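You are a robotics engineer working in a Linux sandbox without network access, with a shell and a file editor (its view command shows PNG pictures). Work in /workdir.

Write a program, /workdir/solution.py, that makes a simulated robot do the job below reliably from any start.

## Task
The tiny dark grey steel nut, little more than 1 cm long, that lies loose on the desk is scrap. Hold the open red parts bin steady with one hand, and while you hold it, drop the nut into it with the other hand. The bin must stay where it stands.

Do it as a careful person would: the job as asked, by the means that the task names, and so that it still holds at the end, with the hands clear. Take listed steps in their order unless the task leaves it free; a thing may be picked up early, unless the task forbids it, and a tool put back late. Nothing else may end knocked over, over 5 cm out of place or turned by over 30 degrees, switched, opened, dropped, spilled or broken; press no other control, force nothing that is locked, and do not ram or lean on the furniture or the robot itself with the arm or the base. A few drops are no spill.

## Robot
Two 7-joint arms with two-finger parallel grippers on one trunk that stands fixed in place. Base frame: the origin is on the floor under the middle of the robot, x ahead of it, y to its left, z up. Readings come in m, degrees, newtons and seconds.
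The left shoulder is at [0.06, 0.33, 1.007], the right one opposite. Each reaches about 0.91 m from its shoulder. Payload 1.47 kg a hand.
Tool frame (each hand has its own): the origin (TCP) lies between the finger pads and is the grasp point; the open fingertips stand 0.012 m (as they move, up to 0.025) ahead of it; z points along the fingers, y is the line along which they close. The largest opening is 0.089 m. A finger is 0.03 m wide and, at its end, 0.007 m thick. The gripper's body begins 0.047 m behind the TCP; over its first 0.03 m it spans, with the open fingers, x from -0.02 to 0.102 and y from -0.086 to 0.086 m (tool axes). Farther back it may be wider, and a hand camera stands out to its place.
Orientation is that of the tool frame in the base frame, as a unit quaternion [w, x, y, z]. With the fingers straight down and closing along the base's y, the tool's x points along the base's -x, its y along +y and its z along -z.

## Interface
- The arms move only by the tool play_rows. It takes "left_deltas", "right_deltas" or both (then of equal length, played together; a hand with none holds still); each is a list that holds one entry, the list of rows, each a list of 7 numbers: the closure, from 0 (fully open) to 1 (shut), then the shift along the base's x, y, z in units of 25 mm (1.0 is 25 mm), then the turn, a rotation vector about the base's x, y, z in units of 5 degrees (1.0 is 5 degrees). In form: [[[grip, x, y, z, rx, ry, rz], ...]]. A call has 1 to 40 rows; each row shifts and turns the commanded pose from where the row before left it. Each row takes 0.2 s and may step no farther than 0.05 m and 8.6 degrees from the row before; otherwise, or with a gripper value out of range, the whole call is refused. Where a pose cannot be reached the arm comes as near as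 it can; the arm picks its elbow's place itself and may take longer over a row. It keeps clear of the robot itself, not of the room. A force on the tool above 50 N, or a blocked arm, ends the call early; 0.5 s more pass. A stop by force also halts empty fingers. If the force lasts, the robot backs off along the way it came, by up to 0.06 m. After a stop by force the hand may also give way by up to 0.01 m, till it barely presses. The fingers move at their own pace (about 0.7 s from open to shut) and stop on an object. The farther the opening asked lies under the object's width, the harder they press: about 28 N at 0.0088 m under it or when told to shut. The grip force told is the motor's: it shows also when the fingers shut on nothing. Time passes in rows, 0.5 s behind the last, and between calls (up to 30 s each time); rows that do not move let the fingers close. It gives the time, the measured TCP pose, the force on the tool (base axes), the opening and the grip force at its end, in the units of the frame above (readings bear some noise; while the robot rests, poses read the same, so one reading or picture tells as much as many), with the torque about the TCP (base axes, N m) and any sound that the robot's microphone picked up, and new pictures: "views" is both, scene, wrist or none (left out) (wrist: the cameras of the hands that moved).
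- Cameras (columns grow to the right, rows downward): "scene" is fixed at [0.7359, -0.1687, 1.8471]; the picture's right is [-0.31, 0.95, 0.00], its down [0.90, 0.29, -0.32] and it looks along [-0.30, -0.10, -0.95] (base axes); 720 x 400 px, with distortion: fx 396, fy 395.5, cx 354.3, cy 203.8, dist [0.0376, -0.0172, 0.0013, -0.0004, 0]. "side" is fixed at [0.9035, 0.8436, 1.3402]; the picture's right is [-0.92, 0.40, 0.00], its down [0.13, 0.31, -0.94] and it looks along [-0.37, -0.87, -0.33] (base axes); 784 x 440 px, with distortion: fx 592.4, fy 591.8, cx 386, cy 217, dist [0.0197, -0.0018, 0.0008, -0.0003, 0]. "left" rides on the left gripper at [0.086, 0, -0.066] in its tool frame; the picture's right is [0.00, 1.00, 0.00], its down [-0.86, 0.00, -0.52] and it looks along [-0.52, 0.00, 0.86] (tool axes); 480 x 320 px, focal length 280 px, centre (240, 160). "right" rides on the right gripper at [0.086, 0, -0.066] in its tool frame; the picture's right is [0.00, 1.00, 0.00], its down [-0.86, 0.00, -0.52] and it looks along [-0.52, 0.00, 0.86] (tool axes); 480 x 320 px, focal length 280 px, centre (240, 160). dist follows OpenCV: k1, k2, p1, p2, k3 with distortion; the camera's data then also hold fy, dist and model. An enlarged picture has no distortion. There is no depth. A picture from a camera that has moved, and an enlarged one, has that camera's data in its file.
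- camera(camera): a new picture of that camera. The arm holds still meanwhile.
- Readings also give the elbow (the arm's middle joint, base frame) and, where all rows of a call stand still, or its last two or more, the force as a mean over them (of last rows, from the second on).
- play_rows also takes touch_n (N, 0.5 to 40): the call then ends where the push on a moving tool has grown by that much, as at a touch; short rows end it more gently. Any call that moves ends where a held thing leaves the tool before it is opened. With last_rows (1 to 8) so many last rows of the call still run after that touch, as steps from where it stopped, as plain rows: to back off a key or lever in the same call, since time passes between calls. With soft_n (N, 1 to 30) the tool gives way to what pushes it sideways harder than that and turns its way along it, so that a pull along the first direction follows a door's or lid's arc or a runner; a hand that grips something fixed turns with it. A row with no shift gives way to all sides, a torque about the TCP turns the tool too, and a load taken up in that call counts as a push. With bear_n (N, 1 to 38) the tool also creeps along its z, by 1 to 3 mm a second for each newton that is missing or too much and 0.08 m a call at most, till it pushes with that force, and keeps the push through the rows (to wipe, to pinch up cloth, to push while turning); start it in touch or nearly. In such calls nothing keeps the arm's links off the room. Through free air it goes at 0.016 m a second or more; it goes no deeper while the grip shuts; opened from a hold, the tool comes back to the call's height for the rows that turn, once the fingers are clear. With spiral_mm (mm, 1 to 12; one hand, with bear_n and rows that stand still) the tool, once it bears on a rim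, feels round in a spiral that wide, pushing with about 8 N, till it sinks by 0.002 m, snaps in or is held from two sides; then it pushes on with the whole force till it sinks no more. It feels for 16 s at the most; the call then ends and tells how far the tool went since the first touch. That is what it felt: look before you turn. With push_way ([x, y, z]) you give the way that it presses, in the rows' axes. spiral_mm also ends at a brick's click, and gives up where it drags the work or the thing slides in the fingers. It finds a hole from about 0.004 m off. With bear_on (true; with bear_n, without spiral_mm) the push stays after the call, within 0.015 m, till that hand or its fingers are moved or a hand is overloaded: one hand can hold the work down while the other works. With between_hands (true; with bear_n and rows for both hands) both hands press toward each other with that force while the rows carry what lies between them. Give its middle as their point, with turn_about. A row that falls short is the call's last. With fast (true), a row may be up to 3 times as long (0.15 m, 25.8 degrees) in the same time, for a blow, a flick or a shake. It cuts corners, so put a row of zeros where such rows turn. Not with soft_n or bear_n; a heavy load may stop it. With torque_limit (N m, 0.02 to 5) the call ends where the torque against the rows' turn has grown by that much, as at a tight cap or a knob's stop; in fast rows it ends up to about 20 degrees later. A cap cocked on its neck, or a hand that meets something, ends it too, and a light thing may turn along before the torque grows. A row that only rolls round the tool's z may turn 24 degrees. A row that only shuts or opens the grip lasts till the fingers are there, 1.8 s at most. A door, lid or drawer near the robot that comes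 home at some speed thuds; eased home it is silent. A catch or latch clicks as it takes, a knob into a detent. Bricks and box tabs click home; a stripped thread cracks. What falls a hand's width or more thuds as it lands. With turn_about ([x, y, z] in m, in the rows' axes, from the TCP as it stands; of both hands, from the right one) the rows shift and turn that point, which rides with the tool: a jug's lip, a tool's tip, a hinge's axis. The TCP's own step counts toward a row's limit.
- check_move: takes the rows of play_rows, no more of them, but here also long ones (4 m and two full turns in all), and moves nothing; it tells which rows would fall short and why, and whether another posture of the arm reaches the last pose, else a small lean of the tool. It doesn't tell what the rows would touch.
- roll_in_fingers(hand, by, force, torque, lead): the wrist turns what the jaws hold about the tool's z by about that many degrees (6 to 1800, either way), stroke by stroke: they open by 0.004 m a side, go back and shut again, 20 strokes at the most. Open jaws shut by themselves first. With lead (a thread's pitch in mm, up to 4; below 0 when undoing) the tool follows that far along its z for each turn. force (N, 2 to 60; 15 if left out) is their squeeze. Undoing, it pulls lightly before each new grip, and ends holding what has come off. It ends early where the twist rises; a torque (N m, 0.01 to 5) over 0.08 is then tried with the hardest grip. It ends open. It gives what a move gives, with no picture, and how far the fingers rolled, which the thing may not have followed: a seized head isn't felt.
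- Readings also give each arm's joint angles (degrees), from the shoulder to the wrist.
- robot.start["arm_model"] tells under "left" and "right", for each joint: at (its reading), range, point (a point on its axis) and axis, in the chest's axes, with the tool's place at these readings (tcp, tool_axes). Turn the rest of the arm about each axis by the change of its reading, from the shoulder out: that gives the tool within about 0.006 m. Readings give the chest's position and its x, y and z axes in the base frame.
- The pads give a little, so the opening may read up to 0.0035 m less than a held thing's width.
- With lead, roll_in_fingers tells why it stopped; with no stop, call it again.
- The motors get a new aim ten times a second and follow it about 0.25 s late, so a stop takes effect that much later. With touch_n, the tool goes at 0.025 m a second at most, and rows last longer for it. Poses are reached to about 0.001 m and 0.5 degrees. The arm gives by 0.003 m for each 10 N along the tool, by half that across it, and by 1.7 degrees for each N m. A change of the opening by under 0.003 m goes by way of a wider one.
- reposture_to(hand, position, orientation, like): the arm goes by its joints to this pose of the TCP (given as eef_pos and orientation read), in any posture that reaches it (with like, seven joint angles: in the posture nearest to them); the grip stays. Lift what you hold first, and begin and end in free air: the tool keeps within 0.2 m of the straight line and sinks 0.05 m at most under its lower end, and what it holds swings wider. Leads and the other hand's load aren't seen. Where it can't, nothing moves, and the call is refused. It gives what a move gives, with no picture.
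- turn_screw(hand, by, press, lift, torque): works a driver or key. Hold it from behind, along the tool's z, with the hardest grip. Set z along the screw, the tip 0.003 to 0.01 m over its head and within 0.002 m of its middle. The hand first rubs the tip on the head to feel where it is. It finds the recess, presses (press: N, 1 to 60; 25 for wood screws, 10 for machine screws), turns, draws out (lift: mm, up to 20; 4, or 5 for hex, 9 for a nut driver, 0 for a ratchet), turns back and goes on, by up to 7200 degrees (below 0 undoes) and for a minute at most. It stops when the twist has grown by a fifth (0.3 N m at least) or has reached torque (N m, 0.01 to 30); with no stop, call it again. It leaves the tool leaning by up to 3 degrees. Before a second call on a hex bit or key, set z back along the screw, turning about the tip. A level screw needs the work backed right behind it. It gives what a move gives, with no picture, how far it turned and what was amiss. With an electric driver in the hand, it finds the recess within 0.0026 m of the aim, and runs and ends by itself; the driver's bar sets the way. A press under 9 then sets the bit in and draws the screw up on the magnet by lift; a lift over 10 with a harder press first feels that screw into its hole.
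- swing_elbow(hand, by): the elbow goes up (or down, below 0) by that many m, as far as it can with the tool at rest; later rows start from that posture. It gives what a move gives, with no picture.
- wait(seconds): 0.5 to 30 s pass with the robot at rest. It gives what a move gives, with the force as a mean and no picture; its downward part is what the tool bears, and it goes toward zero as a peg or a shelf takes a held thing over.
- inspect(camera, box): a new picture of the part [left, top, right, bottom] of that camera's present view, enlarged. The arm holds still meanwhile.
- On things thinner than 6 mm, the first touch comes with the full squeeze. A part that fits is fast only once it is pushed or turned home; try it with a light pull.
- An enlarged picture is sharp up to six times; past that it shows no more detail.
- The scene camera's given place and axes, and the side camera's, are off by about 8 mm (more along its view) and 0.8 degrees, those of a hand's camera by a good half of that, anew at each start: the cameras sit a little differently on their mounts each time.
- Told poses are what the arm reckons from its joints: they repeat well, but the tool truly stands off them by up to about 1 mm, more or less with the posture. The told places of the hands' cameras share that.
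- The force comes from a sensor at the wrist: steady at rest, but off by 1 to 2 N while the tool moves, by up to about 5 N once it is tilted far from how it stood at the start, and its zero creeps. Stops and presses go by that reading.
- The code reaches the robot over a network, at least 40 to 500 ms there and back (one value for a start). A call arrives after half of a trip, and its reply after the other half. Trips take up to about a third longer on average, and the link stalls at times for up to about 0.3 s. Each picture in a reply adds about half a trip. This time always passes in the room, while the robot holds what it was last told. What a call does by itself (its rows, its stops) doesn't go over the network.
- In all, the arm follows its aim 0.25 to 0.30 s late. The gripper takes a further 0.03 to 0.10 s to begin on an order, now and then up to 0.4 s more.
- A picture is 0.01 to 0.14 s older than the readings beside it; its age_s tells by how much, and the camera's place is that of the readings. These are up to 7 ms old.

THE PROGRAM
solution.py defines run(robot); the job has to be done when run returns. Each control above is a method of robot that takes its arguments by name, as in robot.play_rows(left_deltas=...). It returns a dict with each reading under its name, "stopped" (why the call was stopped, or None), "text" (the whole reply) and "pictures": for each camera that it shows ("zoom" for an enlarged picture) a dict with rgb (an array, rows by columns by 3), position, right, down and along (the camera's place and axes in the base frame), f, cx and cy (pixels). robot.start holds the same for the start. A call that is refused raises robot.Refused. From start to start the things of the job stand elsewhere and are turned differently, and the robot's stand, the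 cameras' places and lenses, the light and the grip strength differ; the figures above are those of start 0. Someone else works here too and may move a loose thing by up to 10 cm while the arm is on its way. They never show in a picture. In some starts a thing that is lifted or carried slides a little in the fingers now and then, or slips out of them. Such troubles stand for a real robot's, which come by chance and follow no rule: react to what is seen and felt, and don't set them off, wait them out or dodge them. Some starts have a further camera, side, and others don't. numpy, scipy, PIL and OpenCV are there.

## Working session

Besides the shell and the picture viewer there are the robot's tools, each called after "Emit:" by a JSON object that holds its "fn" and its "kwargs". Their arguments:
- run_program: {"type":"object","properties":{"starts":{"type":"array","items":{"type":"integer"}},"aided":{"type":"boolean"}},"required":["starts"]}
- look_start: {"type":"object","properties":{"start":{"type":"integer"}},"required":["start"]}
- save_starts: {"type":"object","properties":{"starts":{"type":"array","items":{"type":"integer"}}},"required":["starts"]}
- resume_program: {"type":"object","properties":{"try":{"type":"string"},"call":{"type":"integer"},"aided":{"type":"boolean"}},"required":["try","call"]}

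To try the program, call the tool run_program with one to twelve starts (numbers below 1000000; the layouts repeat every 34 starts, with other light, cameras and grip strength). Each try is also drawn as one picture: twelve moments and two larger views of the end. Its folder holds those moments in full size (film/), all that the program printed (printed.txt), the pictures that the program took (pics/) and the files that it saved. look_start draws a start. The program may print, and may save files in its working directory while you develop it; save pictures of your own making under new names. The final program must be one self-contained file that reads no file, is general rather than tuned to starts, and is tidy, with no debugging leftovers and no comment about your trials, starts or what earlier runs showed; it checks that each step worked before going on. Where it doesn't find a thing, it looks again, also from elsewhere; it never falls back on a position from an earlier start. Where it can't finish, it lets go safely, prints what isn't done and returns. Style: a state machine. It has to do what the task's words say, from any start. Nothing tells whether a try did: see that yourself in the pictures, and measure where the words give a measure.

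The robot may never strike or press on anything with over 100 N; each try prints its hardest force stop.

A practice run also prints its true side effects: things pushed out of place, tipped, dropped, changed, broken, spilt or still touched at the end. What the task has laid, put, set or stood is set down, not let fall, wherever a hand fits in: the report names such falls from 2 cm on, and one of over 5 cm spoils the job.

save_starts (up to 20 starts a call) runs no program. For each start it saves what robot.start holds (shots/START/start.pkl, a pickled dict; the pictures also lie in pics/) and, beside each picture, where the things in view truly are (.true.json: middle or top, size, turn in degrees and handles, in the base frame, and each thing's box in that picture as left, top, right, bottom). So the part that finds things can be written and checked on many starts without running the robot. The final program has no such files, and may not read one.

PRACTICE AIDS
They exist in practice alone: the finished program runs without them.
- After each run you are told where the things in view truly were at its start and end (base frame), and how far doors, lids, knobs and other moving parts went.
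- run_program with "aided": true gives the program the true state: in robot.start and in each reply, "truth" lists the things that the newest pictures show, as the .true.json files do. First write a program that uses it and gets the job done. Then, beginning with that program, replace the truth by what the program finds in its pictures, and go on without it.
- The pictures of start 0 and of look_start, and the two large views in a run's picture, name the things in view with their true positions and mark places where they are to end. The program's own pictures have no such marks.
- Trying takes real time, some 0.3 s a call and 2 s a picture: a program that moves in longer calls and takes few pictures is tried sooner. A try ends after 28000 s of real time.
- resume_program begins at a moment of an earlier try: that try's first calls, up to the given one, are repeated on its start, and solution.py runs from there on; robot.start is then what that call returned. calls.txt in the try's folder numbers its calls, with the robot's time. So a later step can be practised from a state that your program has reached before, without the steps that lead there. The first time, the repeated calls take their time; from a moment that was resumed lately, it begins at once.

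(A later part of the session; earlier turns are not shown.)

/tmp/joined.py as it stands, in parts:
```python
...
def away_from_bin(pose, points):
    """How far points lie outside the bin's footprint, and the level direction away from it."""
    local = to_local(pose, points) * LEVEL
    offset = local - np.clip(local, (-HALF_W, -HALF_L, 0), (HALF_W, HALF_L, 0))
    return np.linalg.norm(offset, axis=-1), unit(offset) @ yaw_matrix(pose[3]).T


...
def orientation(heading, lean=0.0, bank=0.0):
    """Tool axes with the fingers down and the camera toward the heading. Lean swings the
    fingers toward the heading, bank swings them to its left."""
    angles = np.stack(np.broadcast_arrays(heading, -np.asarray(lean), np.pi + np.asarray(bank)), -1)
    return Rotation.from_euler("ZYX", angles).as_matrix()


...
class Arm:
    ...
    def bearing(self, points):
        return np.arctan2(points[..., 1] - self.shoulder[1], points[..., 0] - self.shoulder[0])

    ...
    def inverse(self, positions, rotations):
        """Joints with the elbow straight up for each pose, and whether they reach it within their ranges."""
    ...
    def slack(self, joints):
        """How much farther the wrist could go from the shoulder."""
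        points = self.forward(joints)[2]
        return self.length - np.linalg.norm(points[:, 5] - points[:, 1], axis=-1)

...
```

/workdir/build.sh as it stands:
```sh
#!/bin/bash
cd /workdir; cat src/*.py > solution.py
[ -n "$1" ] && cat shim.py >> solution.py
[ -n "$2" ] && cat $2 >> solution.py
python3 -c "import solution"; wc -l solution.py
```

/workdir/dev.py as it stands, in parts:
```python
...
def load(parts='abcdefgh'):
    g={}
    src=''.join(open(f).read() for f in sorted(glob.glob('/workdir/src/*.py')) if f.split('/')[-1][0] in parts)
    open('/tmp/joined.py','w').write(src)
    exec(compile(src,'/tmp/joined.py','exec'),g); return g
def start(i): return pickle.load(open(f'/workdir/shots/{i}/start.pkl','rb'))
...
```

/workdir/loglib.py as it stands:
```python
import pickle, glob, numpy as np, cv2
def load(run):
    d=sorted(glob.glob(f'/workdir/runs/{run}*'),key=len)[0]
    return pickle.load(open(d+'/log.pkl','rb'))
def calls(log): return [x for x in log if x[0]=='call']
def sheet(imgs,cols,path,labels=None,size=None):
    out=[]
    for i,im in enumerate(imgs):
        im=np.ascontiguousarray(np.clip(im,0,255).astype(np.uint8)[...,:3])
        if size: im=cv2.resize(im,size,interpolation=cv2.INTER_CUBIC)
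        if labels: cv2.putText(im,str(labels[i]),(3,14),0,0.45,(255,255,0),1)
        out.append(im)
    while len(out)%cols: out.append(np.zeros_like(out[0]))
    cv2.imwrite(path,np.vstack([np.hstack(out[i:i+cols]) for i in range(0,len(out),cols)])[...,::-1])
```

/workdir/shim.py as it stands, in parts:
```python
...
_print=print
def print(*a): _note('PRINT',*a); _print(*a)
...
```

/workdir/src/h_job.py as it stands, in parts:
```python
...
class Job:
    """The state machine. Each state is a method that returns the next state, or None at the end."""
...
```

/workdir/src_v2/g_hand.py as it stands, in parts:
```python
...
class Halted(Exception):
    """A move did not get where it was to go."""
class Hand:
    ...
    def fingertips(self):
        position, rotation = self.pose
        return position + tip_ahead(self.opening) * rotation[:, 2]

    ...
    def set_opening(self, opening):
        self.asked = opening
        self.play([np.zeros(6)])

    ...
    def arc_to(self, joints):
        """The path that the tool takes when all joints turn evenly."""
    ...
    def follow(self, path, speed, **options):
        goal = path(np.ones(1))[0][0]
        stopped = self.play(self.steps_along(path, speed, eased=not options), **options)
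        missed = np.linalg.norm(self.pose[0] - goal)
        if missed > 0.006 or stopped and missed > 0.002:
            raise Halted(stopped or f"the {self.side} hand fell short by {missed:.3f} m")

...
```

```bash
cd /workdir && grep -v "fit_nut\|option\|still_there\|is_held" runs/011_start14/trace.txt | head -60; echo; grep -v "fit_nut\|option\|still_there\|is_held" runs/011_start20/trace.txt | head -80
```

```text
>> survey t=0 call=0
>> choose_hands t=0 call=0
>> sight_bin t=9.6 call=2
>> hold_bin t=14.1 call=5
>> sight_nut t=37.0 call=15
>> approach_nut t=40.4 call=19
>> grip_nut t=51.5 call=27
>> carry_nut t=64.1 call=32
PRINT carry_nut: let go at d=0.0161
>> recover t=74.0 call=37
>> nut_lost t=74.0 call=37
PRINT The nut slipped out of the fingers.
>> sight_nut t=74.0 call=37
>> approach_nut t=86.7 call=48
>> rake_nut t=86.7 call=48
>> sight_nut t=111.1 call=58
>> approach_nut t=124.8 call=71
>> grip_nut t=137.1 call=79
>> carry_nut t=149.1 call=84
>> drop_nut t=166.7 call=88
>> sight_nut t=168.1 call=89
>> finish t=176.9 call=96
PRINT Done: the nut is in the bin.

>> survey t=0 call=0
>> choose_hands t=0 call=0
>> sight_bin t=9.6 call=2
>> hold_bin t=14.4 call=5
>> sight_nut t=37.4 call=15
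>> approach_nut t=40.8 call=19
>> grip_nut t=51.3 call=27
>> carry_nut t=64.8 call=32
PRINT carry_nut: let go at d=0.0040
>> recover t=75.1 call=37
>> nut_lost t=75.1 call=37
PRINT The nut slipped out of the fingers.
>> sight_nut t=75.1 call=37
>> approach_nut t=82.2 call=43
>> rake_nut t=82.2 call=43
>> sight_nut t=106.1 call=53
>> approach_nut t=115.2 call=60
>> rake_nut t=115.2 call=60
>> sight_nut t=139.7 call=70
>> approach_nut t=148.0 call=77
>> rake_nut t=148.0 call=77
>> sight_nut t=169.1 call=85
>> approach_nut t=178.4 call=92
>> grip_nut t=188.8 call=100
>> carry_nut t=202.1 call=105
>> drop_nut t=218.0 call=109
>> sight_nut t=219.6 call=110
>> finish t=228.5 call=116
PRINT Done: the nut is in the bin.
```

View /workdir/runs/011_start20/film.png

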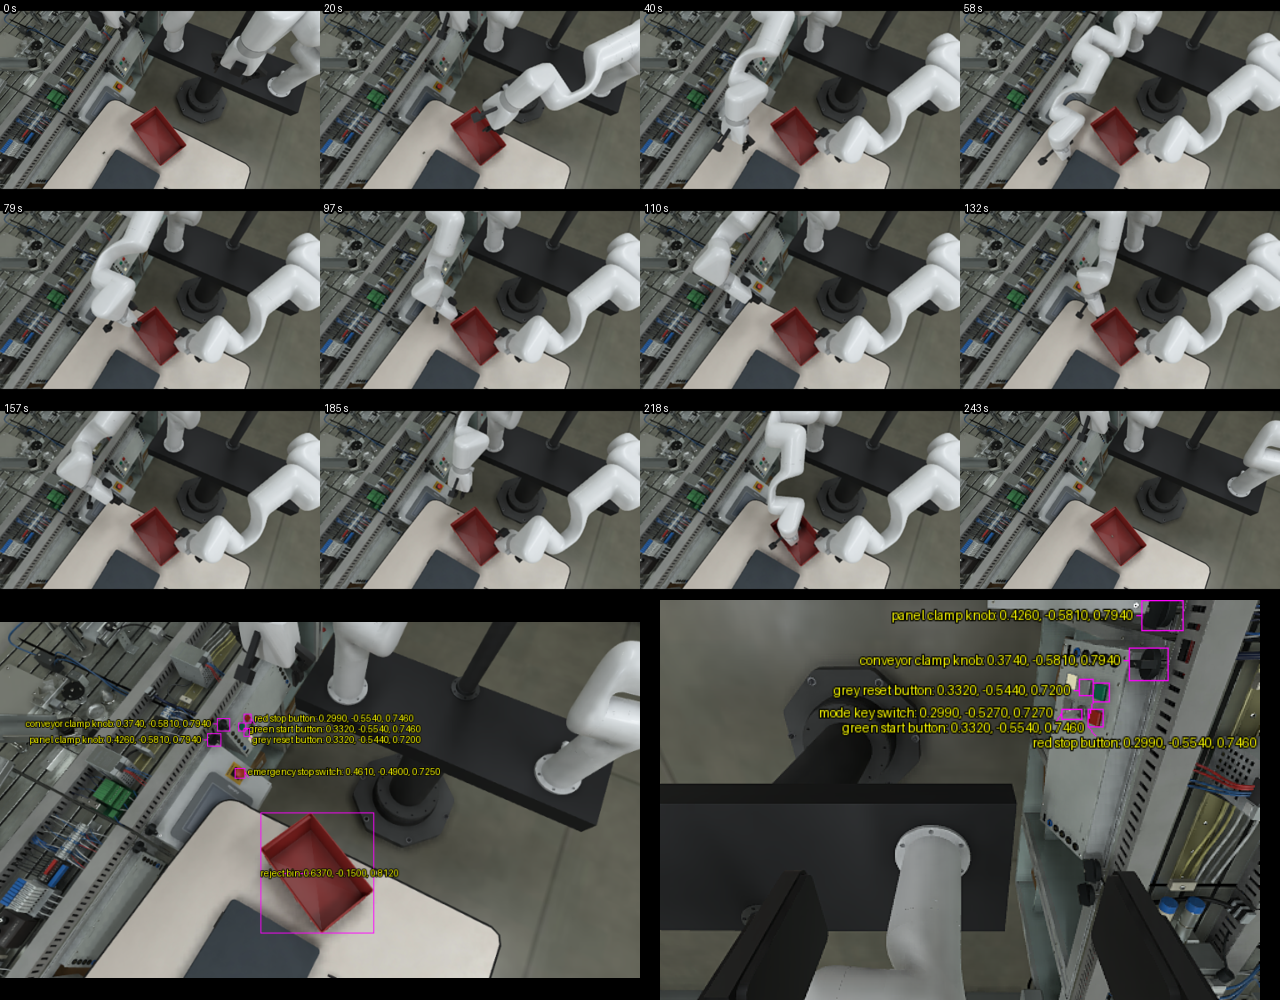

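```bash
cd /workdir && head -c 600 layouts.json; echo; cat dev.py; cat rep.py; python3 - <<'E'
import pickle
s,L=pickle.load(open('/workdir/runs/011_start20/log.pkl','rb'))
print(s.keys()); print(s['truth'])
E
```

```text
{"0": {"nut": [0.608, -0.516, 0.75, -3.0892327760299634], "bin": [0.597, -0.034, 0.75, -2.8099800957108707]}, "1": {"nut": [0.657, -0.4, 0.75, 2.9321531433504737], "bin": [0.649, 0.034, 0.75, -2.8623399732707004]}, "2": {"nut": [0.574, -0.236, 0.75, -0.3490658503988659], "bin": [0.616, 0.043, 0.75, -0.017453292519943295]}, "3": {"nut": [0.779, -0.489, 0.75, 1.2915436464758039], "bin": [0.631, 0.086, 0.75, 2.9321531433504737]}, "4": {"nut": [0.622, -0.331, 0.75, 1.0297442586766545], "bin": [0.655, -0.097, 0.75, -3.01941960595019]}, "5": {"nut": [0.721, -0.305, 0.75, -1.8325957145940461], "bin":
import glob, pickle, json, numpy as np
def load(parts='abcdefgh'):
    g={}
    src=''.join(open(f).read() for f in sorted(glob.glob('/workdir/src/*.py')) if f.split('/')[-1][0] in parts)
    open('/tmp/joined.py','w').write(src)
    exec(compile(src,'/tmp/joined.py','exec'),g); return g
def start(i): return pickle.load(open(f'/workdir/shots/{i}/start.pkl','rb'))
def truth(i,name):
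    for j in [i]+[k for k in range(i%34,400,34)]:
        for f in glob.glob(f'/workdir/shots/{j}/pics/*.true.json'):
            for x in json.load(open(f))['things']:
                if x['name']==name: return np.array([*x['centre'][:2],x['foot_top_z'][0],np.radians(x['yaw'])])
"""one line per run: states, errors against the truth"""
import sys,glob,re
from loglib import *
from scipy.spatial.transform import Rotation
ab=dict(rake_nut='RAKE',change_hold='CHG',survey='sv',search_bin='SB',choose_hands='ch',sight_bin='sb',hold_bin='hb',sight_nut='sn',search_nut='SN',widen_search='WS',approach_nut='an',grip_nut='gn',carry_nut='cn',drop_nut='dn',nut_lost='LOST',recover='REC',finish='F')
def wrap(a,p): return (a+p/2)%p-p/2
for d in sorted(glob.glob('/workdir/runs/*')):
    k=int(d.split('/')[-1][:3])
    if not int(sys.argv[1])<=k<=int(sys.argv[2] if len(sys.argv)>2 else 999): continue
    try: st,log=load(d.split('/')[-1])
    except Exception as e: print(d,'no log'); continue
    out=[];T={};R=dict(st);t=0
    for x in log:
        if x[0]=='call':
            r=x[3]; R.update(r); t=r.get('clock',t)
            for q in r.get('truth',[]): T[q['name']]=q
            if r.get('stopped') and 'force' in r['stopped'] and cur!='grip_nut': out.append('!touch')
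        elif x[0]=='refused': out.append('!refused')
        elif x[0]=='note' and x[1].startswith('>>'): cur=x[1].split()[1]; out.append(ab[cur])
        elif x[0]=='note' and 'Traceback' in x[1]: out.append('TRACEBACK')
        elif x[0]=='fit':
            p,c=x[2]; q=T.get('slot nut'); e='' if q is None else f"/{np.linalg.norm(p[:2]-q['centre'][:2])*1000:.0f}/{abs(wrap(np.degrees(p[3])-q['yaw'],180)):.0f}"+(f"T{q['tilt']}" if q['tilt'] else '')
            out.append(f'({c:.2f}{e})')
        elif x[0]=='state':
            S=x[2]; pk='right' if S['holder']=='left' else 'left'
            if x[1]=='hold_bin' and 'reject bin' in T:
                q=T['reject bin']; out.append(f"[{S['holder'][0]} {np.linalg.norm(S['bin'][:2]-q['centre'][:2])*1000:.0f}mm z{(S['bin'][2]-.75)*1000:+.0f} {wrap(np.degrees(S['bin'][3])-q['yaw'],360):.0f}d]")
            if x[1]=='grip_nut': out.append(f"[l{np.degrees(S['pinch'][1]):.0f} o{R[pk+'_opening']*1000:.1f}]")
    print(d.split('/')[-1],f't={t:.0f}',' '.join(out).replace(' (','(').replace(' [','['))
dict_keys(['stopped', 'text', 'clock', 'left_eef_pos', 'left_orientation', 'left_wrist_force', 'left_ft_torque', 'left_opening', 'left_finger_force', 'left_joint angles', 'left_elbow', 'right_eef_pos', 'right_orientation', 'right_wrist_force', 'right_ft_torque', 'right_opening', 'right_finger_force', 'right_joint angles', 'right_elbow', 'chest position', 'chest axes', 'truth', 'pictures', 'arm_model'])
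[{'name': 'slot nut', 'centre': [0.821, -0.361, 0.753], 'size': [0.012, 0.008, 0.006], 'yaw': 159.0, 'tilt': 0, 'foot_top_z': [0.75, 0.756]}, {'name': 'reject bin', 'centre': [0.636, -0.151, 0.812], 'size': [0.15, 0.235, 0.125], 'yaw': 154.0, 'tilt': 0, 'foot_top_z': [0.75, 0.875], 'handles': [[0.687, -0.049, 0.815]]}, {'name': 'panel clamp knob', 'centre': [0.426, -0.581, 0.794], 'handles': [[0.426, -0.573, 0.794]], 'moves': 'turns', 'axis': [0.0, 1.0, 0.0], 'pivot': [0.426, -0.592, 0.794], 'now': -0.0, 'shut_open': [0.0, 180.0]}, {'name': 'conveyor clamp knob', 'centre': [0.374, -0.581, 0.794], 'handles': [[0.374, -0.573, 0.794]], 'moves': 'turns', 'axis': [0.0, 1.0, 0.0], 'pivot': [0.374, -0.592, 0.794], 'now': 0.0, 'shut_open': [0.0, 180.0]}]
```

```bash
cd /workdir && cat > tw_multi.py <<'E'
def _tweak(job):
    import json
    LAY=json.load(open('/workdir/layouts.json')) if False else _LAY
    b=[t for t in job.robot.start['truth'] if t['name']=='reject bin'][0]['centre']
    k=min(LAY,key=lambda k:np.hypot(LAY[k][0]-b[0],LAY[k][1]-b[1])); mode=_MODE.get(int(k)); _print('layout',k,mode)
    if mode=='blind': job.fixed_cameras=[]
    if mode=='putback': Job.MOST_VISITS=dict(Job.MOST_VISITS,carry_nut=0)
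    if mode in('laptop','floor'):
        carry=Job.carry_nut; st={}
        def carry_nut(self):
            if st: return carry(self)
            st['d']=1; D=self.desk; h=self.picker
            if mode=='laptop':
                depth=ndimage.distance_transform_edt(D.seen&~D.bare&D.outline)*D.CELL
                P=D.places[depth>0.045]
            else:
                depth=ndimage.distance_transform_edt(~D.outline)*D.CELL
                P=D.places[(depth>0.05)&(D.places[...,0]<0.5)&(np.abs(D.places[...,1])<0.35)]
            P=P[away_from_bin(self.bin,np.column_stack([P,0*P[:,0]]))[0]>0.08]
            q=P[np.argmin(np.linalg.norm(P-h.fingertips[:2],axis=1)+0.5*np.linalg.norm(P-h.arm.shoulder[:2],axis=1))]
            tips=np.append(q,self.level+0.14)
            for lean in (0,15,30,40,50):
                R=orientation(h.arm.bearing(tips)[None],np.radians(lean)); j,ok=h.arm.inverse(tips[None]-0.025*R[...,2],R)
                if ok[0] and h.arm.slack(j)[0]>0.02: break
            h.follow(h.arc_to(j[0]),0.15)
            h.set_opening(0.016); h.set_opening(0.0); raise Halted(f'let go at {q}')
        Job.carry_nut=carry_nut
E
python3 - <<'E'
import json
L=json.load(open('/workdir/layouts.json'))
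open('/workdir/tw_multi.py','a').write('_LAY='+repr({k:v['bin'][:2] for k,v in L.items()})+"\n_MODE={21:'laptop',31:'laptop',28:'blind',29:'putback',33:'floor'}\n")
E
sed -i "s/    import json//; s/LAY=json.load(open('\/workdir\/layouts.json')) if False else _LAY/LAY=_LAY/" tw_multi.py; ./build.sh dbg tw_multi.py
```

```text
1717 solution.py
```

Emit:
{"fn": "run_program", "kwargs": {"starts": [21,31,28,29,33], "aided": true}}

```text
start 21: the program ran to its end; ended at 168 s after 77 calls; force stops 0; side effects: none; picture: runs/012_start21/film.png
truly, at the start (base frame, m): reject bin middle [0.591, -0.043, 0.812], turned -169.0 degrees; emergency stop switch middle [0.411, -0.49, 0.725], slid to 0.0 (shut 0.0, open 0.006); panel clamp knob middle [0.376, -0.581, 0.794], turned to -0.0 degrees (shut 0.0, open 180.0); conveyor clamp knob middle [0.324, -0.581, 0.794], turned to 0.0 degrees (shut 0.0, open 180.0)
truly, at the end (base frame, m): slot nut middle [0.597, -0.068, 0.757], turned -167.0 degrees; reject bin middle [0.591, -0.042, 0.812], turned -169.0 degrees; panel clamp knob middle [0.376, -0.581, 0.794], turned to -0.0 degrees (shut 0.0, open 180.0); conveyor clamp knob middle [0.324, -0.581, 0.794], turned to 0.0 degrees (shut 0.0, open 180.0); emergency stop switch middle [0.411, -0.49, 0.725], slid to 0.0 (shut 0.0, open 0.006); green start button middle [0.282, -0.554, 0.746], slid to -0.0 (shut 0.0, open 0.002); red stop button middle [0.249, -0.554, 0.746], slid to -0.0 (shut 0.0, open 0.002); mode key switch middle [0.249, -0.527, 0.727], turned to 0.0 degrees (shut 0.0, open 90.0); grey reset button middle [0.282, -0.544, 0.72], slid to -0.0 (shut 0.0, open 0.002)
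truly, parts that move: emergency stop switch slides from 0 (shut) to 6 (open) mm: 0 at the start, 0 to 0 on the way, 0 at the end; panel clamp knob turns from 0 (shut) to 180 (open) degrees: -0 at the start, -0 to -0 on the way, -0 at the end; conveyor clamp knob turns from 0 (shut) to 180 (open) degrees: 0 at the start, 0 to 0 on the way, 0 at the end; green start button slides from 0 (shut) to 2 (open) mm: -0 at the start, -0 to -0 on the way, -0 at the end; red stop button slides from 0 (shut) to 2 (open) mm: -0 at the start, -0 to -0 on the way, -0 at the end; mode key switch turns from 0 (shut) to 90 (open) degrees: 0 at the start, 0 to 0 on the way, 0 at the end; laptop's lid turns from 0 (shut) to 130 (open) degrees: -0 at the start, -0 to -0 on the way, -0 at the end; feed clamp knob turns from 0 (shut) to 180 (open) degrees: -0 at the start, -0 to -0 on the way, -0 at the end
layout 21 laptop
carry_nut: let go at [ 0.7675 -0.2725]
The nut slipped out of the fingers.
Done: the nut is in the bin.

start 31: the program ran to its end; ended at 149 s after 80 calls; force stops 0; side effects: none; picture: runs/012_start31/film.png
truly, at the start (base frame, m): slot nut middle [0.608, -0.12, 0.753], turned 6.0 degrees; reject bin middle [0.65, 0.164, 0.812], turned -12.0 degrees
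truly, at the end (base frame, m): slot nut middle [0.648, 0.115, 0.759], turned 166.0 degrees; reject bin middle [0.649, 0.164, 0.812], turned -12.0 degrees; panel clamp knob middle [0.376, -0.531, 0.794], turned to -0.0 degrees (shut 0.0, open 180.0); conveyor clamp knob middle [0.324, -0.531, 0.794], turned to 0.0 degrees (shut 0.0, open 180.0); green start button middle [0.282, -0.504, 0.746], slid to -0.0 (shut 0.0, open 0.002); emergency stop switch middle [0.411, -0.44, 0.725], slid to 0.0 (shut 0.0, open 0.006); red stop button middle [0.249, -0.504, 0.746], slid to -0.0 (shut 0.0, open 0.002); mode key switch middle [0.249, -0.477, 0.727], turned to 0.0 degrees (shut 0.0, open 90.0); grey reset button middle [0.282, -0.494, 0.72], slid to -0.0 (shut 0.0, open 0.002)
truly, parts that move: panel clamp knob turns from 0 (shut) to 180 (open) degrees: -0 at the start, -0 to -0 on the way, -0 at the end; conveyor clamp knob turns from 0 (shut) to 180 (open) degrees: 0 at the start, 0 to 0 on the way, 0 at the end; green start button slides from 0 (shut) to 2 (open) mm: -0 at the start, -0 to -0 on the way, -0 at the end; emergency stop switch slides from 0 (shut) to 6 (open) mm: 0 at the start, 0 to 0 on the way, 0 at the end; red stop button slides from 0 (shut) to 2 (open) mm: -0 at the start, -0 to -0 on the way, -0 at the end; grey reset button slides from 0 (shut) to 2 (open) mm: -0 at the start, -0 to -0 on the way, -0 at the end; laptop's lid turns from 0 (shut) to 130 (open) degrees: -0 at the start, -0 to -0 on the way, -0 at the end; handling clamp knob turns from 0 (shut) to 180 (open) degrees: 0 at the start, 0 to 0 on the way, 0 at the end
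layout 31 laptop
carry_nut: let go at [ 0.7725 -0.165 ]
The nut slipped out of the fingers.
Done: the nut is in the bin.

start 28: the program ran to its end; ended at 148 s after 81 calls; force stops 0; side effects: none; picture: runs/012_start28/film.png
truly, at the start (base frame, m): slot nut middle [0.681, -0.207, 0.753], turned 157.0 degrees; reject bin middle [0.639, 0.076, 0.812], turned 88.0 degrees; conveyor clamp knob middle [0.374, -0.581, 0.794], turned to 0.0 degrees (shut 0.0, open 180.0); panel clamp knob middle [0.426, -0.581, 0.794], turned to -0.0 degrees (shut 0.0, open 180.0); green start button middle [0.332, -0.554, 0.746], slid to -0.0 (shut 0.0, open 0.002); red stop button middle [0.299, -0.554, 0.746], slid to -0.0 (shut 0.0, open 0.002); mode key switch middle [0.299, -0.527, 0.727], turned to 0.0 degrees (shut 0.0, open 90.0); grey reset button middle [0.332, -0.544, 0.72], slid to -0.0 (shut 0.0, open 0.002); console clamp knob middle [0.074, -0.581, 0.793], turned to -0.0 degrees (shut 0.0, open 180.0); emergency stop switch middle [0.461, -0.49, 0.725], slid to 0.0 (shut 0.0, open 0.006)
truly, at the end (base frame, m): slot nut middle [0.66, 0.039, 0.757], turned 85.0 degrees; reject bin middle [0.639, 0.077, 0.812], turned 88.0 degrees; conveyor clamp knob middle [0.374, -0.581, 0.794], turned to 0.0 degrees (shut 0.0, open 180.0); panel clamp knob middle [0.426, -0.581, 0.794], turned to -0.0 degrees (shut 0.0, open 180.0); green start button middle [0.332, -0.554, 0.746], slid to -0.0 (shut 0.0, open 0.002); red stop button middle [0.299, -0.554, 0.746], slid to -0.0 (shut 0.0, open 0.002); emergency stop switch middle [0.461, -0.49, 0.725], slid to 0.0 (shut 0.0, open 0.006); mode key switch middle [0.299, -0.527, 0.727], turned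 to 0.0 degrees (shut 0.0, open 90.0); grey reset button middle [0.332, -0.544, 0.72], slid to -0.0 (shut 0.0, open 0.002)
truly, parts that move: conveyor clamp knob turns from 0 (shut) to 180 (open) degrees: 0 at the start, 0 to 0 on the way, 0 at the end; panel clamp knob turns from 0 (shut) to 180 (open) degrees: -0 at the start, -0 to -0 on the way, -0 at the end; green start button slides from 0 (shut) to 2 (open) mm: -0 at the start, -0 to -0 on the way, -0 at the end; red stop button slides from 0 (shut) to 2 (open) mm: -0 at the start, -0 to -0 on the way, -0 at the end; mode key switch turns from 0 (shut) to 90 (open) degrees: 0 at the start, 0 to 0 on the way, 0 at the end; grey reset button slides from 0 (shut) to 2 (open) mm: -0 at the start, -0 to -0 on the way, -0 at the end; console clamp knob turns from 0 (shut) to 180 (open) degrees: -0 at the start, -0 to -0 on the way, -0 at the end; emergency stop switch slides from 0 (shut) to 6 (open) mm: 0 at the start, 0 to 0 on the way, 0 at the end
layout 28 blind
The nut slipped out of the fingers.
sight_nut: stopped in row 1 (right hand): the held thing left the tool; the commanded pose is now the measured one
Done: the nut is in the bin.

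start 29: the program ran to its end; ended at 98 s after 46 calls; force stops 0; side effects: none; picture: runs/012_start29/film.png
truly, at the start (base frame, m): slot nut middle [0.789, -0.313, 0.753], turned 43.0 degrees; reject bin middle [0.649, 0.151, 0.812], turned 2.0 degrees; conveyor clamp knob middle [0.374, -0.531, 0.794], turned to 0.0 degrees (shut 0.0, open 180.0); panel clamp knob middle [0.426, -0.531, 0.794], turned to -0.0 degrees (shut 0.0, open 180.0); green start button middle [0.332, -0.504, 0.746], slid to -0.0 (shut 0.0, open 0.002); red stop button middle [0.299, -0.504, 0.746], slid to -0.0 (shut 0.0, open 0.002); grey reset button middle [0.332, -0.494, 0.72], slid to -0.0 (shut 0.0, open 0.002); mode key switch middle [0.299, -0.477, 0.727], turned to 0.0 degrees (shut 0.0, open 90.0); console clamp knob middle [0.074, -0.531, 0.793], turned to -0.0 degrees (shut 0.0, open 180.0); emergency stop switch middle [0.461, -0.44, 0.725], slid to 0.0 (shut 0.0, open 0.006); black workpiece middle [0.592, -0.87, 0.849], turned 180.0 degrees
truly, at the end (base frame, m): slot nut middle [0.79, -0.312, 0.753], turned 127.0 degrees; reject bin middle [0.648, 0.151, 0.812], turned 2.0 degrees; conveyor clamp knob middle [0.374, -0.531, 0.794], turned to 0.0 degrees (shut 0.0, open 180.0); panel clamp knob middle [0.426, -0.531, 0.794], turned to -0.0 degrees (shut 0.0, open 180.0); green start button middle [0.332, -0.504, 0.746], slid to -0.0 (shut 0.0, open 0.002); red stop button middle [0.299, -0.504, 0.746], slid to -0.0 (shut 0.0, open 0.002); mode key switch middle [0.299, -0.477, 0.727], turned to 0.0 degrees (shut 0.0, open 90.0); emergency stop switch middle [0.461, -0.44, 0.725], slid to 0.0 (shut 0.0, open 0.006); grey reset button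 middle [0.332, -0.494, 0.72], slid to -0.0 (shut 0.0, open 0.002)
truly, parts that move: conveyor clamp knob turns from 0 (shut) to 180 (open) degrees: 0 at the start, 0 to 0 on the way, 0 at the end; panel clamp knob turns from 0 (shut) to 180 (open) degrees: -0 at the start, -0 to -0 on the way, -0 at the end; green start button slides from 0 (shut) to 2 (open) mm: -0 at the start, -0 to -0 on the way, -0 at the end; red stop button slides from 0 (shut) to 2 (open) mm: -0 at the start, -0 to -0 on the way, -0 at the end; grey reset button slides from 0 (shut) to 2 (open) mm: -0 at the start, -0 to -0 on the way, -0 at the end; mode key switch turns from 0 (shut) to 90 (open) degrees: 0 at the start, 0 to 0 on the way, 0 at the end; console clamp knob turns from 0 (shut) to 180 (open) degrees: -0 at the start, -0 to -0 on the way, -0 at the end; emergency stop switch slides from 0 (shut) to 6 (open) mm: 0 at the start, 0 to 0 on the way, 0 at the end
layout 29 putback
Giving up: too many tries at carry_nut.
Not done: the nut was not seen in the bin.

start 33: the program ran to its end; ended at 894 s after 767 calls; force stops 0; side effects: slot nut1 on the floor; slot nut1 was dropped, not set down; picture: runs/012_start33/film.png
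truly, at the start (base frame, m): slot nut middle [0.597, -0.449, 0.753], turned 18.0 degrees; reject bin middle [0.583, -0.061, 0.812], turned -4.0 degrees; emergency stop switch middle [0.411, -0.54, 0.725], slid to 0.0 (shut 0.0, open 0.006)
truly, at the end (base frame, m): reject bin middle [0.583, -0.061, 0.812], turned -4.0 degrees; panel clamp knob middle [0.376, -0.631, 0.794], turned to -0.0 degrees (shut 0.0, open 180.0); conveyor clamp knob middle [0.324, -0.631, 0.794], turned to 0.0 degrees (shut 0.0, open 180.0); emergency stop switch middle [0.411, -0.54, 0.725], slid to 0.0 (shut 0.0, open 0.006)
truly, parts that move: emergency stop switch slides from 0 (shut) to 6 (open) mm: 0 at the start, 0 to 0 on the way, 0 at the end; panel clamp knob turns from 0 (shut) to 180 (open) degrees: -0 at the start, -0 to -0 on the way, -0 at the end; handling clamp knob turns from 0 (shut) to 180 (open) degrees: 0 at the start, 0 to 0 on the way, 0 at the end; feed clamp knob turns from 0 (shut) to 180 (open) degrees: -0 at the start, -0 to -0 on the way, -0 at the end; laptop's lid turns from 0 (shut) to 130 (open) degrees: -0 at the start, -0 to -0 on the way, -0 at the end; green start button slides from 0 (shut) to 2 (open) mm: -0 at the start, -0 to -0 on the way, -0 at the end; grey reset button slides from 0 (shut) to 2 (open) mm: -0 at the start, -0 to -0 on the way, -0 at the end; mode key switch turns from 0 (shut) to 90 (open) degrees: 0 at the start, 0 to 0 on the way, 0 at the end
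layout 33 floor
carry_nut: let go at [ 0.445  -0.3475]
The nut slipped out of the fingers.
Giving up: too many tries at search_nut.
Not done: the nut was not seen in the bin.
```

```bash
cd /workdir && python3 rep.py 12 | cut -c1-1500; grep -v "fit_nut\|option\|still_there\|is_held" runs/012_start28/trace.txt
```

```text
012_start21 t=168 sv ch sb hb[l 1mm z-2 -0d] sn(0.93/1/1) an(0.64/1/1)(0.98/0/1) gn[l35 o8.1] REC LOST sn(0.89/2/0) sn(0.99/1/0) an(0.95/2/0)(0.85/1/0) gn[l0 o8.1] cn dn sn(0.80/1/0) F
012_start28 t=148 sv sv SB ch sb hb[r 1mm z-1 -0d] sn SN WS SN WS SN sn(0.96/1/1) ch sb hb[l 3mm z-4 0d] sn(0.95/0/0) an(0.78/1/4)(0.70/1/4) gn[l0 o8.0] cn LOST sn REC sn(0.36/178/88)(0.07/72/81)(0.82/2/0) F
012_start29 t=98 sv ch sb hb[l 5mm z+0 -0d] sn(0.83/1/1) an(0.83/0/0)(0.84/1/1) gn[l15 o12.0] F !touch
012_start31 t=149 sv ch sb hb[l 1mm z-1 0d] sn(1.00/2/1) an(0.91/1/2)(0.89/1/2) gn[l0 o7.9] REC LOST sn(0.11/151/19T180)(0.18/196/78T180)(0.06/249/10T180)(0.06/221/19T180)(0.92/4/1T180) an(0.99/0/1T180)(0.86/2/2T180) gn[l8 o7.9] cn dn sn(0.08/162/66T137)(0.81/1/0T137) F
012_start33 t=894 sv ch sb hb[l 9mm z-0 -1d] sn(0.96/2/0) an(0.69/2/4)(0.02/54/3) sn(0.72/2/0) an(0.71/3/1)(0.52/3/0) gn[l0 o12.0] REC LOST sn SN WS SN sn(0.55/535/83T180)(0.47/576/88T180)(0.09/598/87T180)(0.37/573/87T180)(0.04/622/86T180) SN sn(0.06/583/88T180)(0.15/446/5T180)(0.34/468/82T180)(0.17/448/6T180)(0.12/584/89T180)(0.37/535/83T180) SN WS SN sn(0.09/209/2T180)(0.06/267/88T180)(0.08/375/4T180)(0.05/292/4T180)(0.04/304/3T180)(0.04/342/5T180)(0.53/211/90T180)(0.05/271/86T180)(0.09/326/5T180)(0.04/353/3T180) SN sn(0.15/450/33T180)(0.14/270/88T180)(0.16/206/26T180)(0.09/413/2T180)(0.25/447/19T180)(0.04/291/2T180)(0.03/311/3T180)(0.41/477/84T180)(0.26/446/54T180)(0.14/478/82T180)(0.24/466/37T180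) SN sn SN sn(0.05/535/79T180)(0.44/576/88T180)(0.06/596/86T180)(0.34/741/57T180)(0.40/573/85T180)(0.06/617/87T180) SN sn(0.13/445/5T180)(0.10/469/82T180)(0.12/573/88T180)(0.16/448/6T180)(0.37/535/84T180)(0.21/471/82T180) SN sn(0.13/580/89T180)(0.13/446/5T180)(0.33/469/81T180)(0.13/446/7T180)(0.50/577/87T180)(0.09/535/83T180) SN sn(0.18/444/43T180)(0.03/442/86T180)(0.02/458/86T180)(0.17/460/8T180)(0.05/435/89T180)(0.07/443/87T180) SN sn(0.27/444/10T180)(0.41/463/73T180)(0.04/457/6T180)(0.35/210/86T180)(0.09/248/86T180)(0.03/209/87T180)(0.15/445/4T180)(0.26/468/78T180)(0.12/348/25T180) SN sn(0.03/535/84T180)(0.40/573/83T180)(0.06/603/87T180)(0.16/717/76T180)(0.42/576/86T180)(0.16/626/88T180) SN sn(0.23/532/72T180)(0.10/441/5T180)(0.08/402/36T180) SN sn(0.12/698/39T180)(0.21/736/49T
>> survey t=0 call=0
>> survey t=0 call=0
>> search_bin t=9.8 call=4
>> choose_hands t=18.1 call=9
>> sight_bin t=18.1 call=9
>> hold_bin t=22.1 call=12
>> sight_nut t=44.1 call=22
>> search_nut t=44.1 call=22
>> widen_search t=44.1 call=22
>> search_nut t=44.1 call=22
>> widen_search t=44.1 call=22
>> search_nut t=52.9 call=26
>> sight_nut t=52.9 call=26
>> choose_hands t=58.2 call=31
>> sight_bin t=65.7 call=33
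>> hold_bin t=70.5 call=36
>> sight_nut t=88.0 call=46
>> approach_nut t=91.5 call=50
>> grip_nut t=102.2 call=58
>> carry_nut t=115.0 call=63
>> nut_lost t=123.9 call=66
PRINT The nut slipped out of the fingers.
>> sight_nut t=123.9 call=66
PRINT sight_nut: stopped in row 1 (right hand): the held thing left the tool; the commanded pose is now the measured one
>> recover t=124.8 call=67
>> sight_nut t=126.3 call=68
>> finish t=132.5 call=75
PRINT Done: the nut is in the bin.
```

View /workdir/runs/012_start21/film.png

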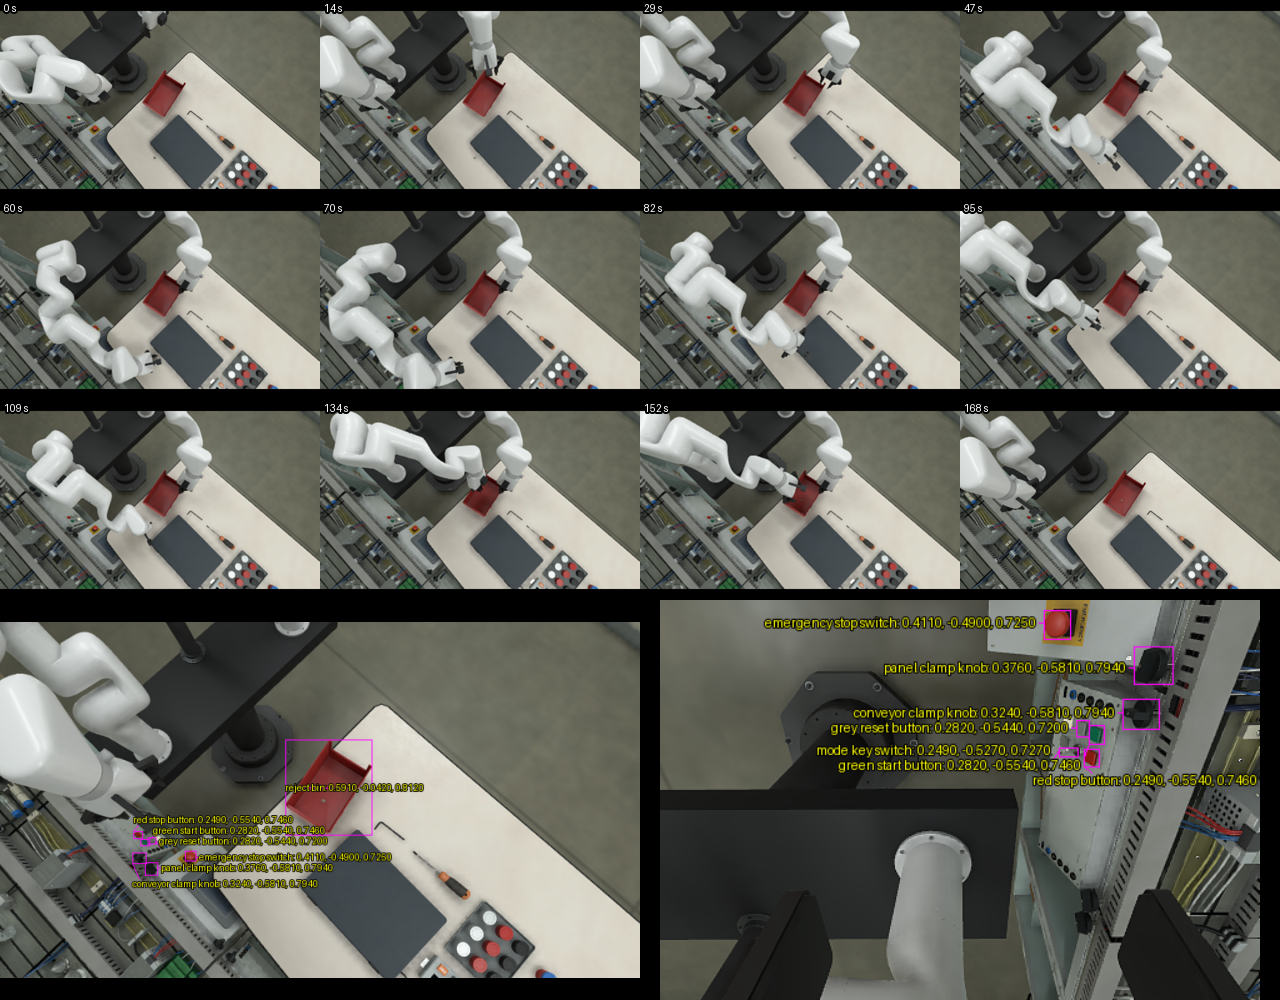

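```bash
cd /workdir && grep ">>" runs/012_start33/trace.txt | awk '{print $2}' | sort | uniq -c; python3 - <<'E'
from loglib import *
for n in ('012_start21','012_start31','012_start33','012_start29'):
    st,log=load(n); last=None; print(n); T={}
    for x in log:
        if x[0]=='call':
            for q in x[3].get('truth',[]):
                T[q['name']]=q
                if q['name']=='slot nut' and q['centre']!=last: last=q['centre']; print('  ',x[3]['clock'],q['centre'],q['tilt'])
        if x[0]=='state' and x[1]=='hold_bin':
            b=x[2]['bin']; q=T['reject bin']; d=b[:2]-q['centre'][:2]; c,s=np.cos(b[3]),np.sin(b[3]); print('   bin err across/along',(d@[c,s]*1000).round(1),(d@[-s,c]*1000).round(1))
E
grep "fit_nut" runs/012_start33/trace.txt | awk '{ if ($NF>0.4) print }' | head -50
```

```text
      2 approach_nut
      2 choose_hands
      1 finish
      1 grip_nut
      2 hold_bin
      1 nut_lost
      1 recover
     60 search_nut
      2 sight_bin
     58 sight_nut
      1 survey
      6 widen_search
012_start21
   bin err across/along 1.0 1.1
     fit_nut [0.5991, -0.45, 0.7498, 0.3178] 0.9616
     fit_nut [0.5986, -0.4486, 0.7498, 0.3771] 0.6927
     fit_nut [0.6432, -0.4198, 0.7498, 0.369] 0.7249
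     fit_nut [0.6412, -0.4215, 0.7498, 0.3485] 0.7119
     fit_nut [0.6415, -0.4216, 0.7502, 0.3664] 0.5241
     fit_nut [0.8642, -0.0301, 0.7498, 0.1036] 0.548
     fit_nut [0.9205, -0.038, 0.7498, 0.0221] 0.4703
     fit_nut [0.5053, -0.1575, 0.7528, -0.0256] 0.5277
     fit_nut [0.7084, 0.0364, 0.7498, 3.0175] 0.4078
     fit_nut [0.9201, -0.0379, 0.7498, 0.0245] 0.4357
     fit_nut [0.9216, -0.0376, 0.7498, 0.0339] 0.4967
     fit_nut [0.7797, -0.0428, 0.7498, 0.2875] 0.406
     fit_nut [0.9178, -0.0397, 0.7498, 0.1054] 0.4017
     fit_nut [0.9202, -0.0376, 0.7498, 0.0442] 0.4193
     fit_nut [0.5057, -0.1575, 0.7528, -0.041] 0.5405
     fit_nut [0.9207, -0.0377, 0.7498, 0.0239] 0.4158
     fit_nut [0.7794, -0.0653, 0.7497, 1.6639] 0.5514
     fit_nut [0.9203, -0.0391, 0.7497, 0.1061] 0.5076
     fit_nut [0.8642, -0.0316, 0.7497, 0.1265] 0.6898
     fit_nut [0.9202, -0.0377, 0.7497, 0.0633] 0.468
     fit_nut [0.9167, -0.0381, 0.7497, 0.0316] 0.4286
     fit_nut [0.5059, -0.1577, 0.7527, 0.0096] 0.5397
     fit_nut [0.8624, -0.0318, 0.7497, 0.0855] 0.4333
     fit_nut [0.921, -0.0376, 0.7497, 0.0259] 0.4825
     fit_nut [0.9167, -0.0379, 0.7497, 0.0575] 0.4737
     fit_nut [0.7791, -0.068, 0.7497, 1.6023] 0.4018
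     fit_nut [0.9215, -0.0376, 0.7497, 0.038] 0.6155
     fit_nut [0.781, -0.0442, 0.7497, 0.2794] 0.4801
     fit_nut [0.8646, -0.0311, 0.7497, 0.0522] 0.6758
     fit_nut [0.9166, -0.0395, 0.7497, 0.03] 0.4946
     fit_nut [0.5057, -0.1582, 0.7527, 0.0081] 0.529
     fit_nut [0.9209, -0.0378, 0.7497, 0.0159] 0.4445
     fit_nut [0.8631, -0.0306, 0.7497, 0.1184] 0.4195
     fit_nut [0.7746, -0.0651, 0.7497, 1.6317] 0.4073
     fit_nut [0.7788, -0.0656, 0.7497, 1.6573] 0.5848
     fit_nut [0.9213, -0.038, 0.7497, 0.0467] 0.4519
     fit_nut [0.8645, -0.0323, 0.7497, 0.0841] 0.6376Traceback (most recent call last):
  File "<stdin>", line 8, in <module>
KeyError: 'clock'
```

```bash
cd /workdir && grep -n -B8 -A25 ">> choose_hands" runs/012_start33/trace.txt | sed -n 28,75p | cut -c1-120; python3 - <<'E'
from loglib import *
for n in ('012_start21','012_start31','012_start33','012_start29'):
    st,log=load(n); last=None; print(n); T={}
    for x in log:
        if x[0]=='call':
            for q in x[3].get('truth',[]):
                T[q['name']]=q
                if q['name']=='slot nut' and q['centre']!=last: last=q['centre']; print('  ',x[3].get('clock'),q['centre'],q['tilt'])
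        if x[0]=='state' and x[1]=='hold_bin':
            b=x[2]['bin']; q=T['reject bin']; d=b[:2]-q['centre'][:2]; c,s=np.cos(b[3]),np.sin(b[3]); print('   bin err across/along',(d@[c,s]*1000).round(1),(d@[-s,c]*1000).round(1))
E
cat t_sheet.py loglib.py
```

```text
--
184->> sight_nut t=386.4 call=311
185-     fit_nut [0.7783, -0.067, 0.7498, 1.66] 0.1589
186-     fit_nut [0.7828, -0.0395, 0.7498, 0.4066] 0.1266
187-     fit_nut [0.9157, -0.0392, 0.7498, 3.026] 0.3809
188-     fit_nut [0.9207, -0.0377, 0.7498, 0.0239] 0.4158
189-     fit_nut [0.7805, -0.0665, 0.7498, 1.6603] 0.1688
190-     fit_nut [0.8634, -0.0305, 0.7498, 0.1527] 0.3857
191-     fit_nut [0.7847, -0.0368, 0.7498, 0.1449] 0.2395
192:>> choose_hands t=398.9 call=325
193->> sight_bin t=408.8 call=327
194->> hold_bin t=411.8 call=330
195-   option 24 146.1142
196-   bin_still_there True [0.5814, -0.062, 0.7499, -0.0769]
197-   bin_still_there True [0.5814, -0.062, 0.7498, -0.0763]
198-   bin_still_there True [0.5809, -0.0691, 0.7497, -0.0755]
199-   bin_is_held True [0.5809, -0.0691, 0.7497, -0.0755]
200->> sight_nut t=434.9 call=340
201-     fit_nut [0.7794, -0.0653, 0.7497, 1.6639] 0.5514
202-     fit_nut [0.8641, -0.0317, 0.7497, 0.0862] 0.0791
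203-     fit_nut [0.9203, -0.0391, 0.7497, 0.1061] 0.5076
204-     fit_nut [0.8642, -0.0316, 0.7497, 0.1265] 0.6898
205-     fit_nut [0.9294, -0.0385, 0.7497, 0.1235] 0.0823
206-     fit_nut [0.9556, -0.0372, 0.7497, 0.0081] 0.047
207->> search_nut t=444.1 call=352
208->> widen_search t=444.1 call=352
209->> search_nut t=452.6 call=357
210->> sight_nut t=452.6 call=357
211-     fit_nut [0.8646, -0.0299, 0.7497, 0.1178] 0.0474
212-     fit_nut [0.9202, -0.0377, 0.7497, 0.0633] 0.468
213-     fit_nut [0.9679, -0.0344, 0.7497, 0.0613] 0.0624
214-     fit_nut [0.9167, -0.0381, 0.7497, 0.0316] 0.4286
215-     fit_nut [0.9714, -0.0373, 0.7497, 0.0275] 0.0736
216->> search_nut t=463.1 call=368
217->> sight_nut t=463.1 call=368
012_start21
   bin err across/along 1.0 1.1
   None [0.811, -0.353, 0.753] 0
   67.0 [0.811, -0.353, 0.763] 0
   70.5 [0.765, -0.418, 0.878] 0
   74.4 [0.755, -0.274, 0.887] 20
   76.3 [0.638, -0.274, 0.753] 0
   112.7 [0.638, -0.274, 0.763] 0
   116.1 [0.637, -0.275, 0.903] 0
   126.4 [0.585, -0.228, 0.896] 17
   128.7 [0.583, -0.225, 0.896] 18
   134.3 [0.56, -0.054, 0.896] 18
   140.6 [0.595, -0.068, 0.778] 18
   142.2 [0.597, -0.069, 0.757] 0
   151.7 [0.597, -0.068, 0.757] 0
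   157.7 [0.597, -0.069, 0.757] 0
   158.9 [0.597, -0.068, 0.757] 0
012_start31
   8.0 [0.608, -0.12, 0.753] 0
   bin err across/along 0.3 -1.3
   61.2 [0.608, -0.12, 0.763] 0
   64.6 [0.607, -0.121, 0.903] 0
   67.7 [0.77, -0.166, 0.891] 15
   69.2 [0.762, -0.164, 0.779] 180
   106.8 [0.762, -0.164, 0.789] 179
   110.1 [0.742, -0.162, 0.927] 179
   114.0 [0.612, -0.011, 0.896] 168
   118.0 [0.649, 0.093, 0.896] 168
   123.3 [0.653, 0.109, 0.793] 168
   124.9 [0.648, 0.115, 0.759] 137
   138.7 [0.648, 0.114, 0.759] 137
   141.7 [0.648, 0.115, 0.759] 137
012_start33
   8.4 [0.597, -0.449, 0.753] 0
   bin err across/along -1.1 -9.0
   50.0 [0.641, -0.419, 0.753] 0
   78.4 [0.641, -0.419, 0.763] 0
   81.7 [0.642, -0.419, 0.903] 0
   85.8 [0.442, -0.348, 0.893] 1
   87.0 [0.442, -0.348, 0.066] 0
   88.5 [0.442, -0.359, 0.003] 180
   bin err across/along -1.5 -8.2
012_start29
   8.5 [0.789, -0.313, 0.753] 0
   bin err across/along 0.5 -5.1
   63.6 [0.789, -0.313, 0.763] 0
   67.0 [0.764, -0.287, 0.898] 0
   68.6 [0.761, -0.284, 0.915] 0
   None [0.761, -0.284, 0.914] 0
   74.2 [0.745, -0.346, 0.892] 7
   77.2 [0.79, -0.312, 0.767] 7
   80.6 [0.79, -0.312, 0.754] 7
   82.2 [0.79, -0.312, 0.753] 0
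import sys; sys.path.insert(0,'/workdir')
import dev; from evalfit import *
g=dev.load()
V=views(g,sys.argv[1]); a,b=int(sys.argv[2]),int(sys.argv[3]); kinds=sys.argv[4:] or ['camera','inspect']
sel=[v for v in V if a<=v['n']<=b and v['kind'] in kinds][:16]
ims=[]
for v in sel:
    im=v['view'].rgb.copy()
    if v['truth']: cv2.circle(im,tuple(v['view'].project(np.array(v['truth']['centre'])).astype(int).tolist()),16,(0,255,0),1)
    ims.append(im)
sheet(ims,4,'/tmp/a.png',[f"{v['n']} {v['kind']} {v['side']}" for v in sel],(400,267))
import pickle, glob, numpy as np, cv2
def load(run):
    d=sorted(glob.glob(f'/workdir/runs/{run}*'),key=len)[0]
    return pickle.load(open(d+'/log.pkl','rb'))
def calls(log): return [x for x in log if x[0]=='call']
def sheet(imgs,cols,path,labels=None,size=None):
    out=[]
    for i,im in enumerate(imgs):
        im=np.ascontiguousarray(np.clip(im,0,255).astype(np.uint8)[...,:3])
        if size: im=cv2.resize(im,size,interpolation=cv2.INTER_CUBIC)
        if labels: cv2.putText(im,str(labels[i]),(3,14),0,0.45,(255,255,0),1)
        out.append(im)
    while len(out)%cols: out.append(np.zeros_like(out[0]))
    cv2.imwrite(path,np.vstack([np.hstack(out[i:i+cols]) for i in range(0,len(out),cols)])[...,::-1])
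```

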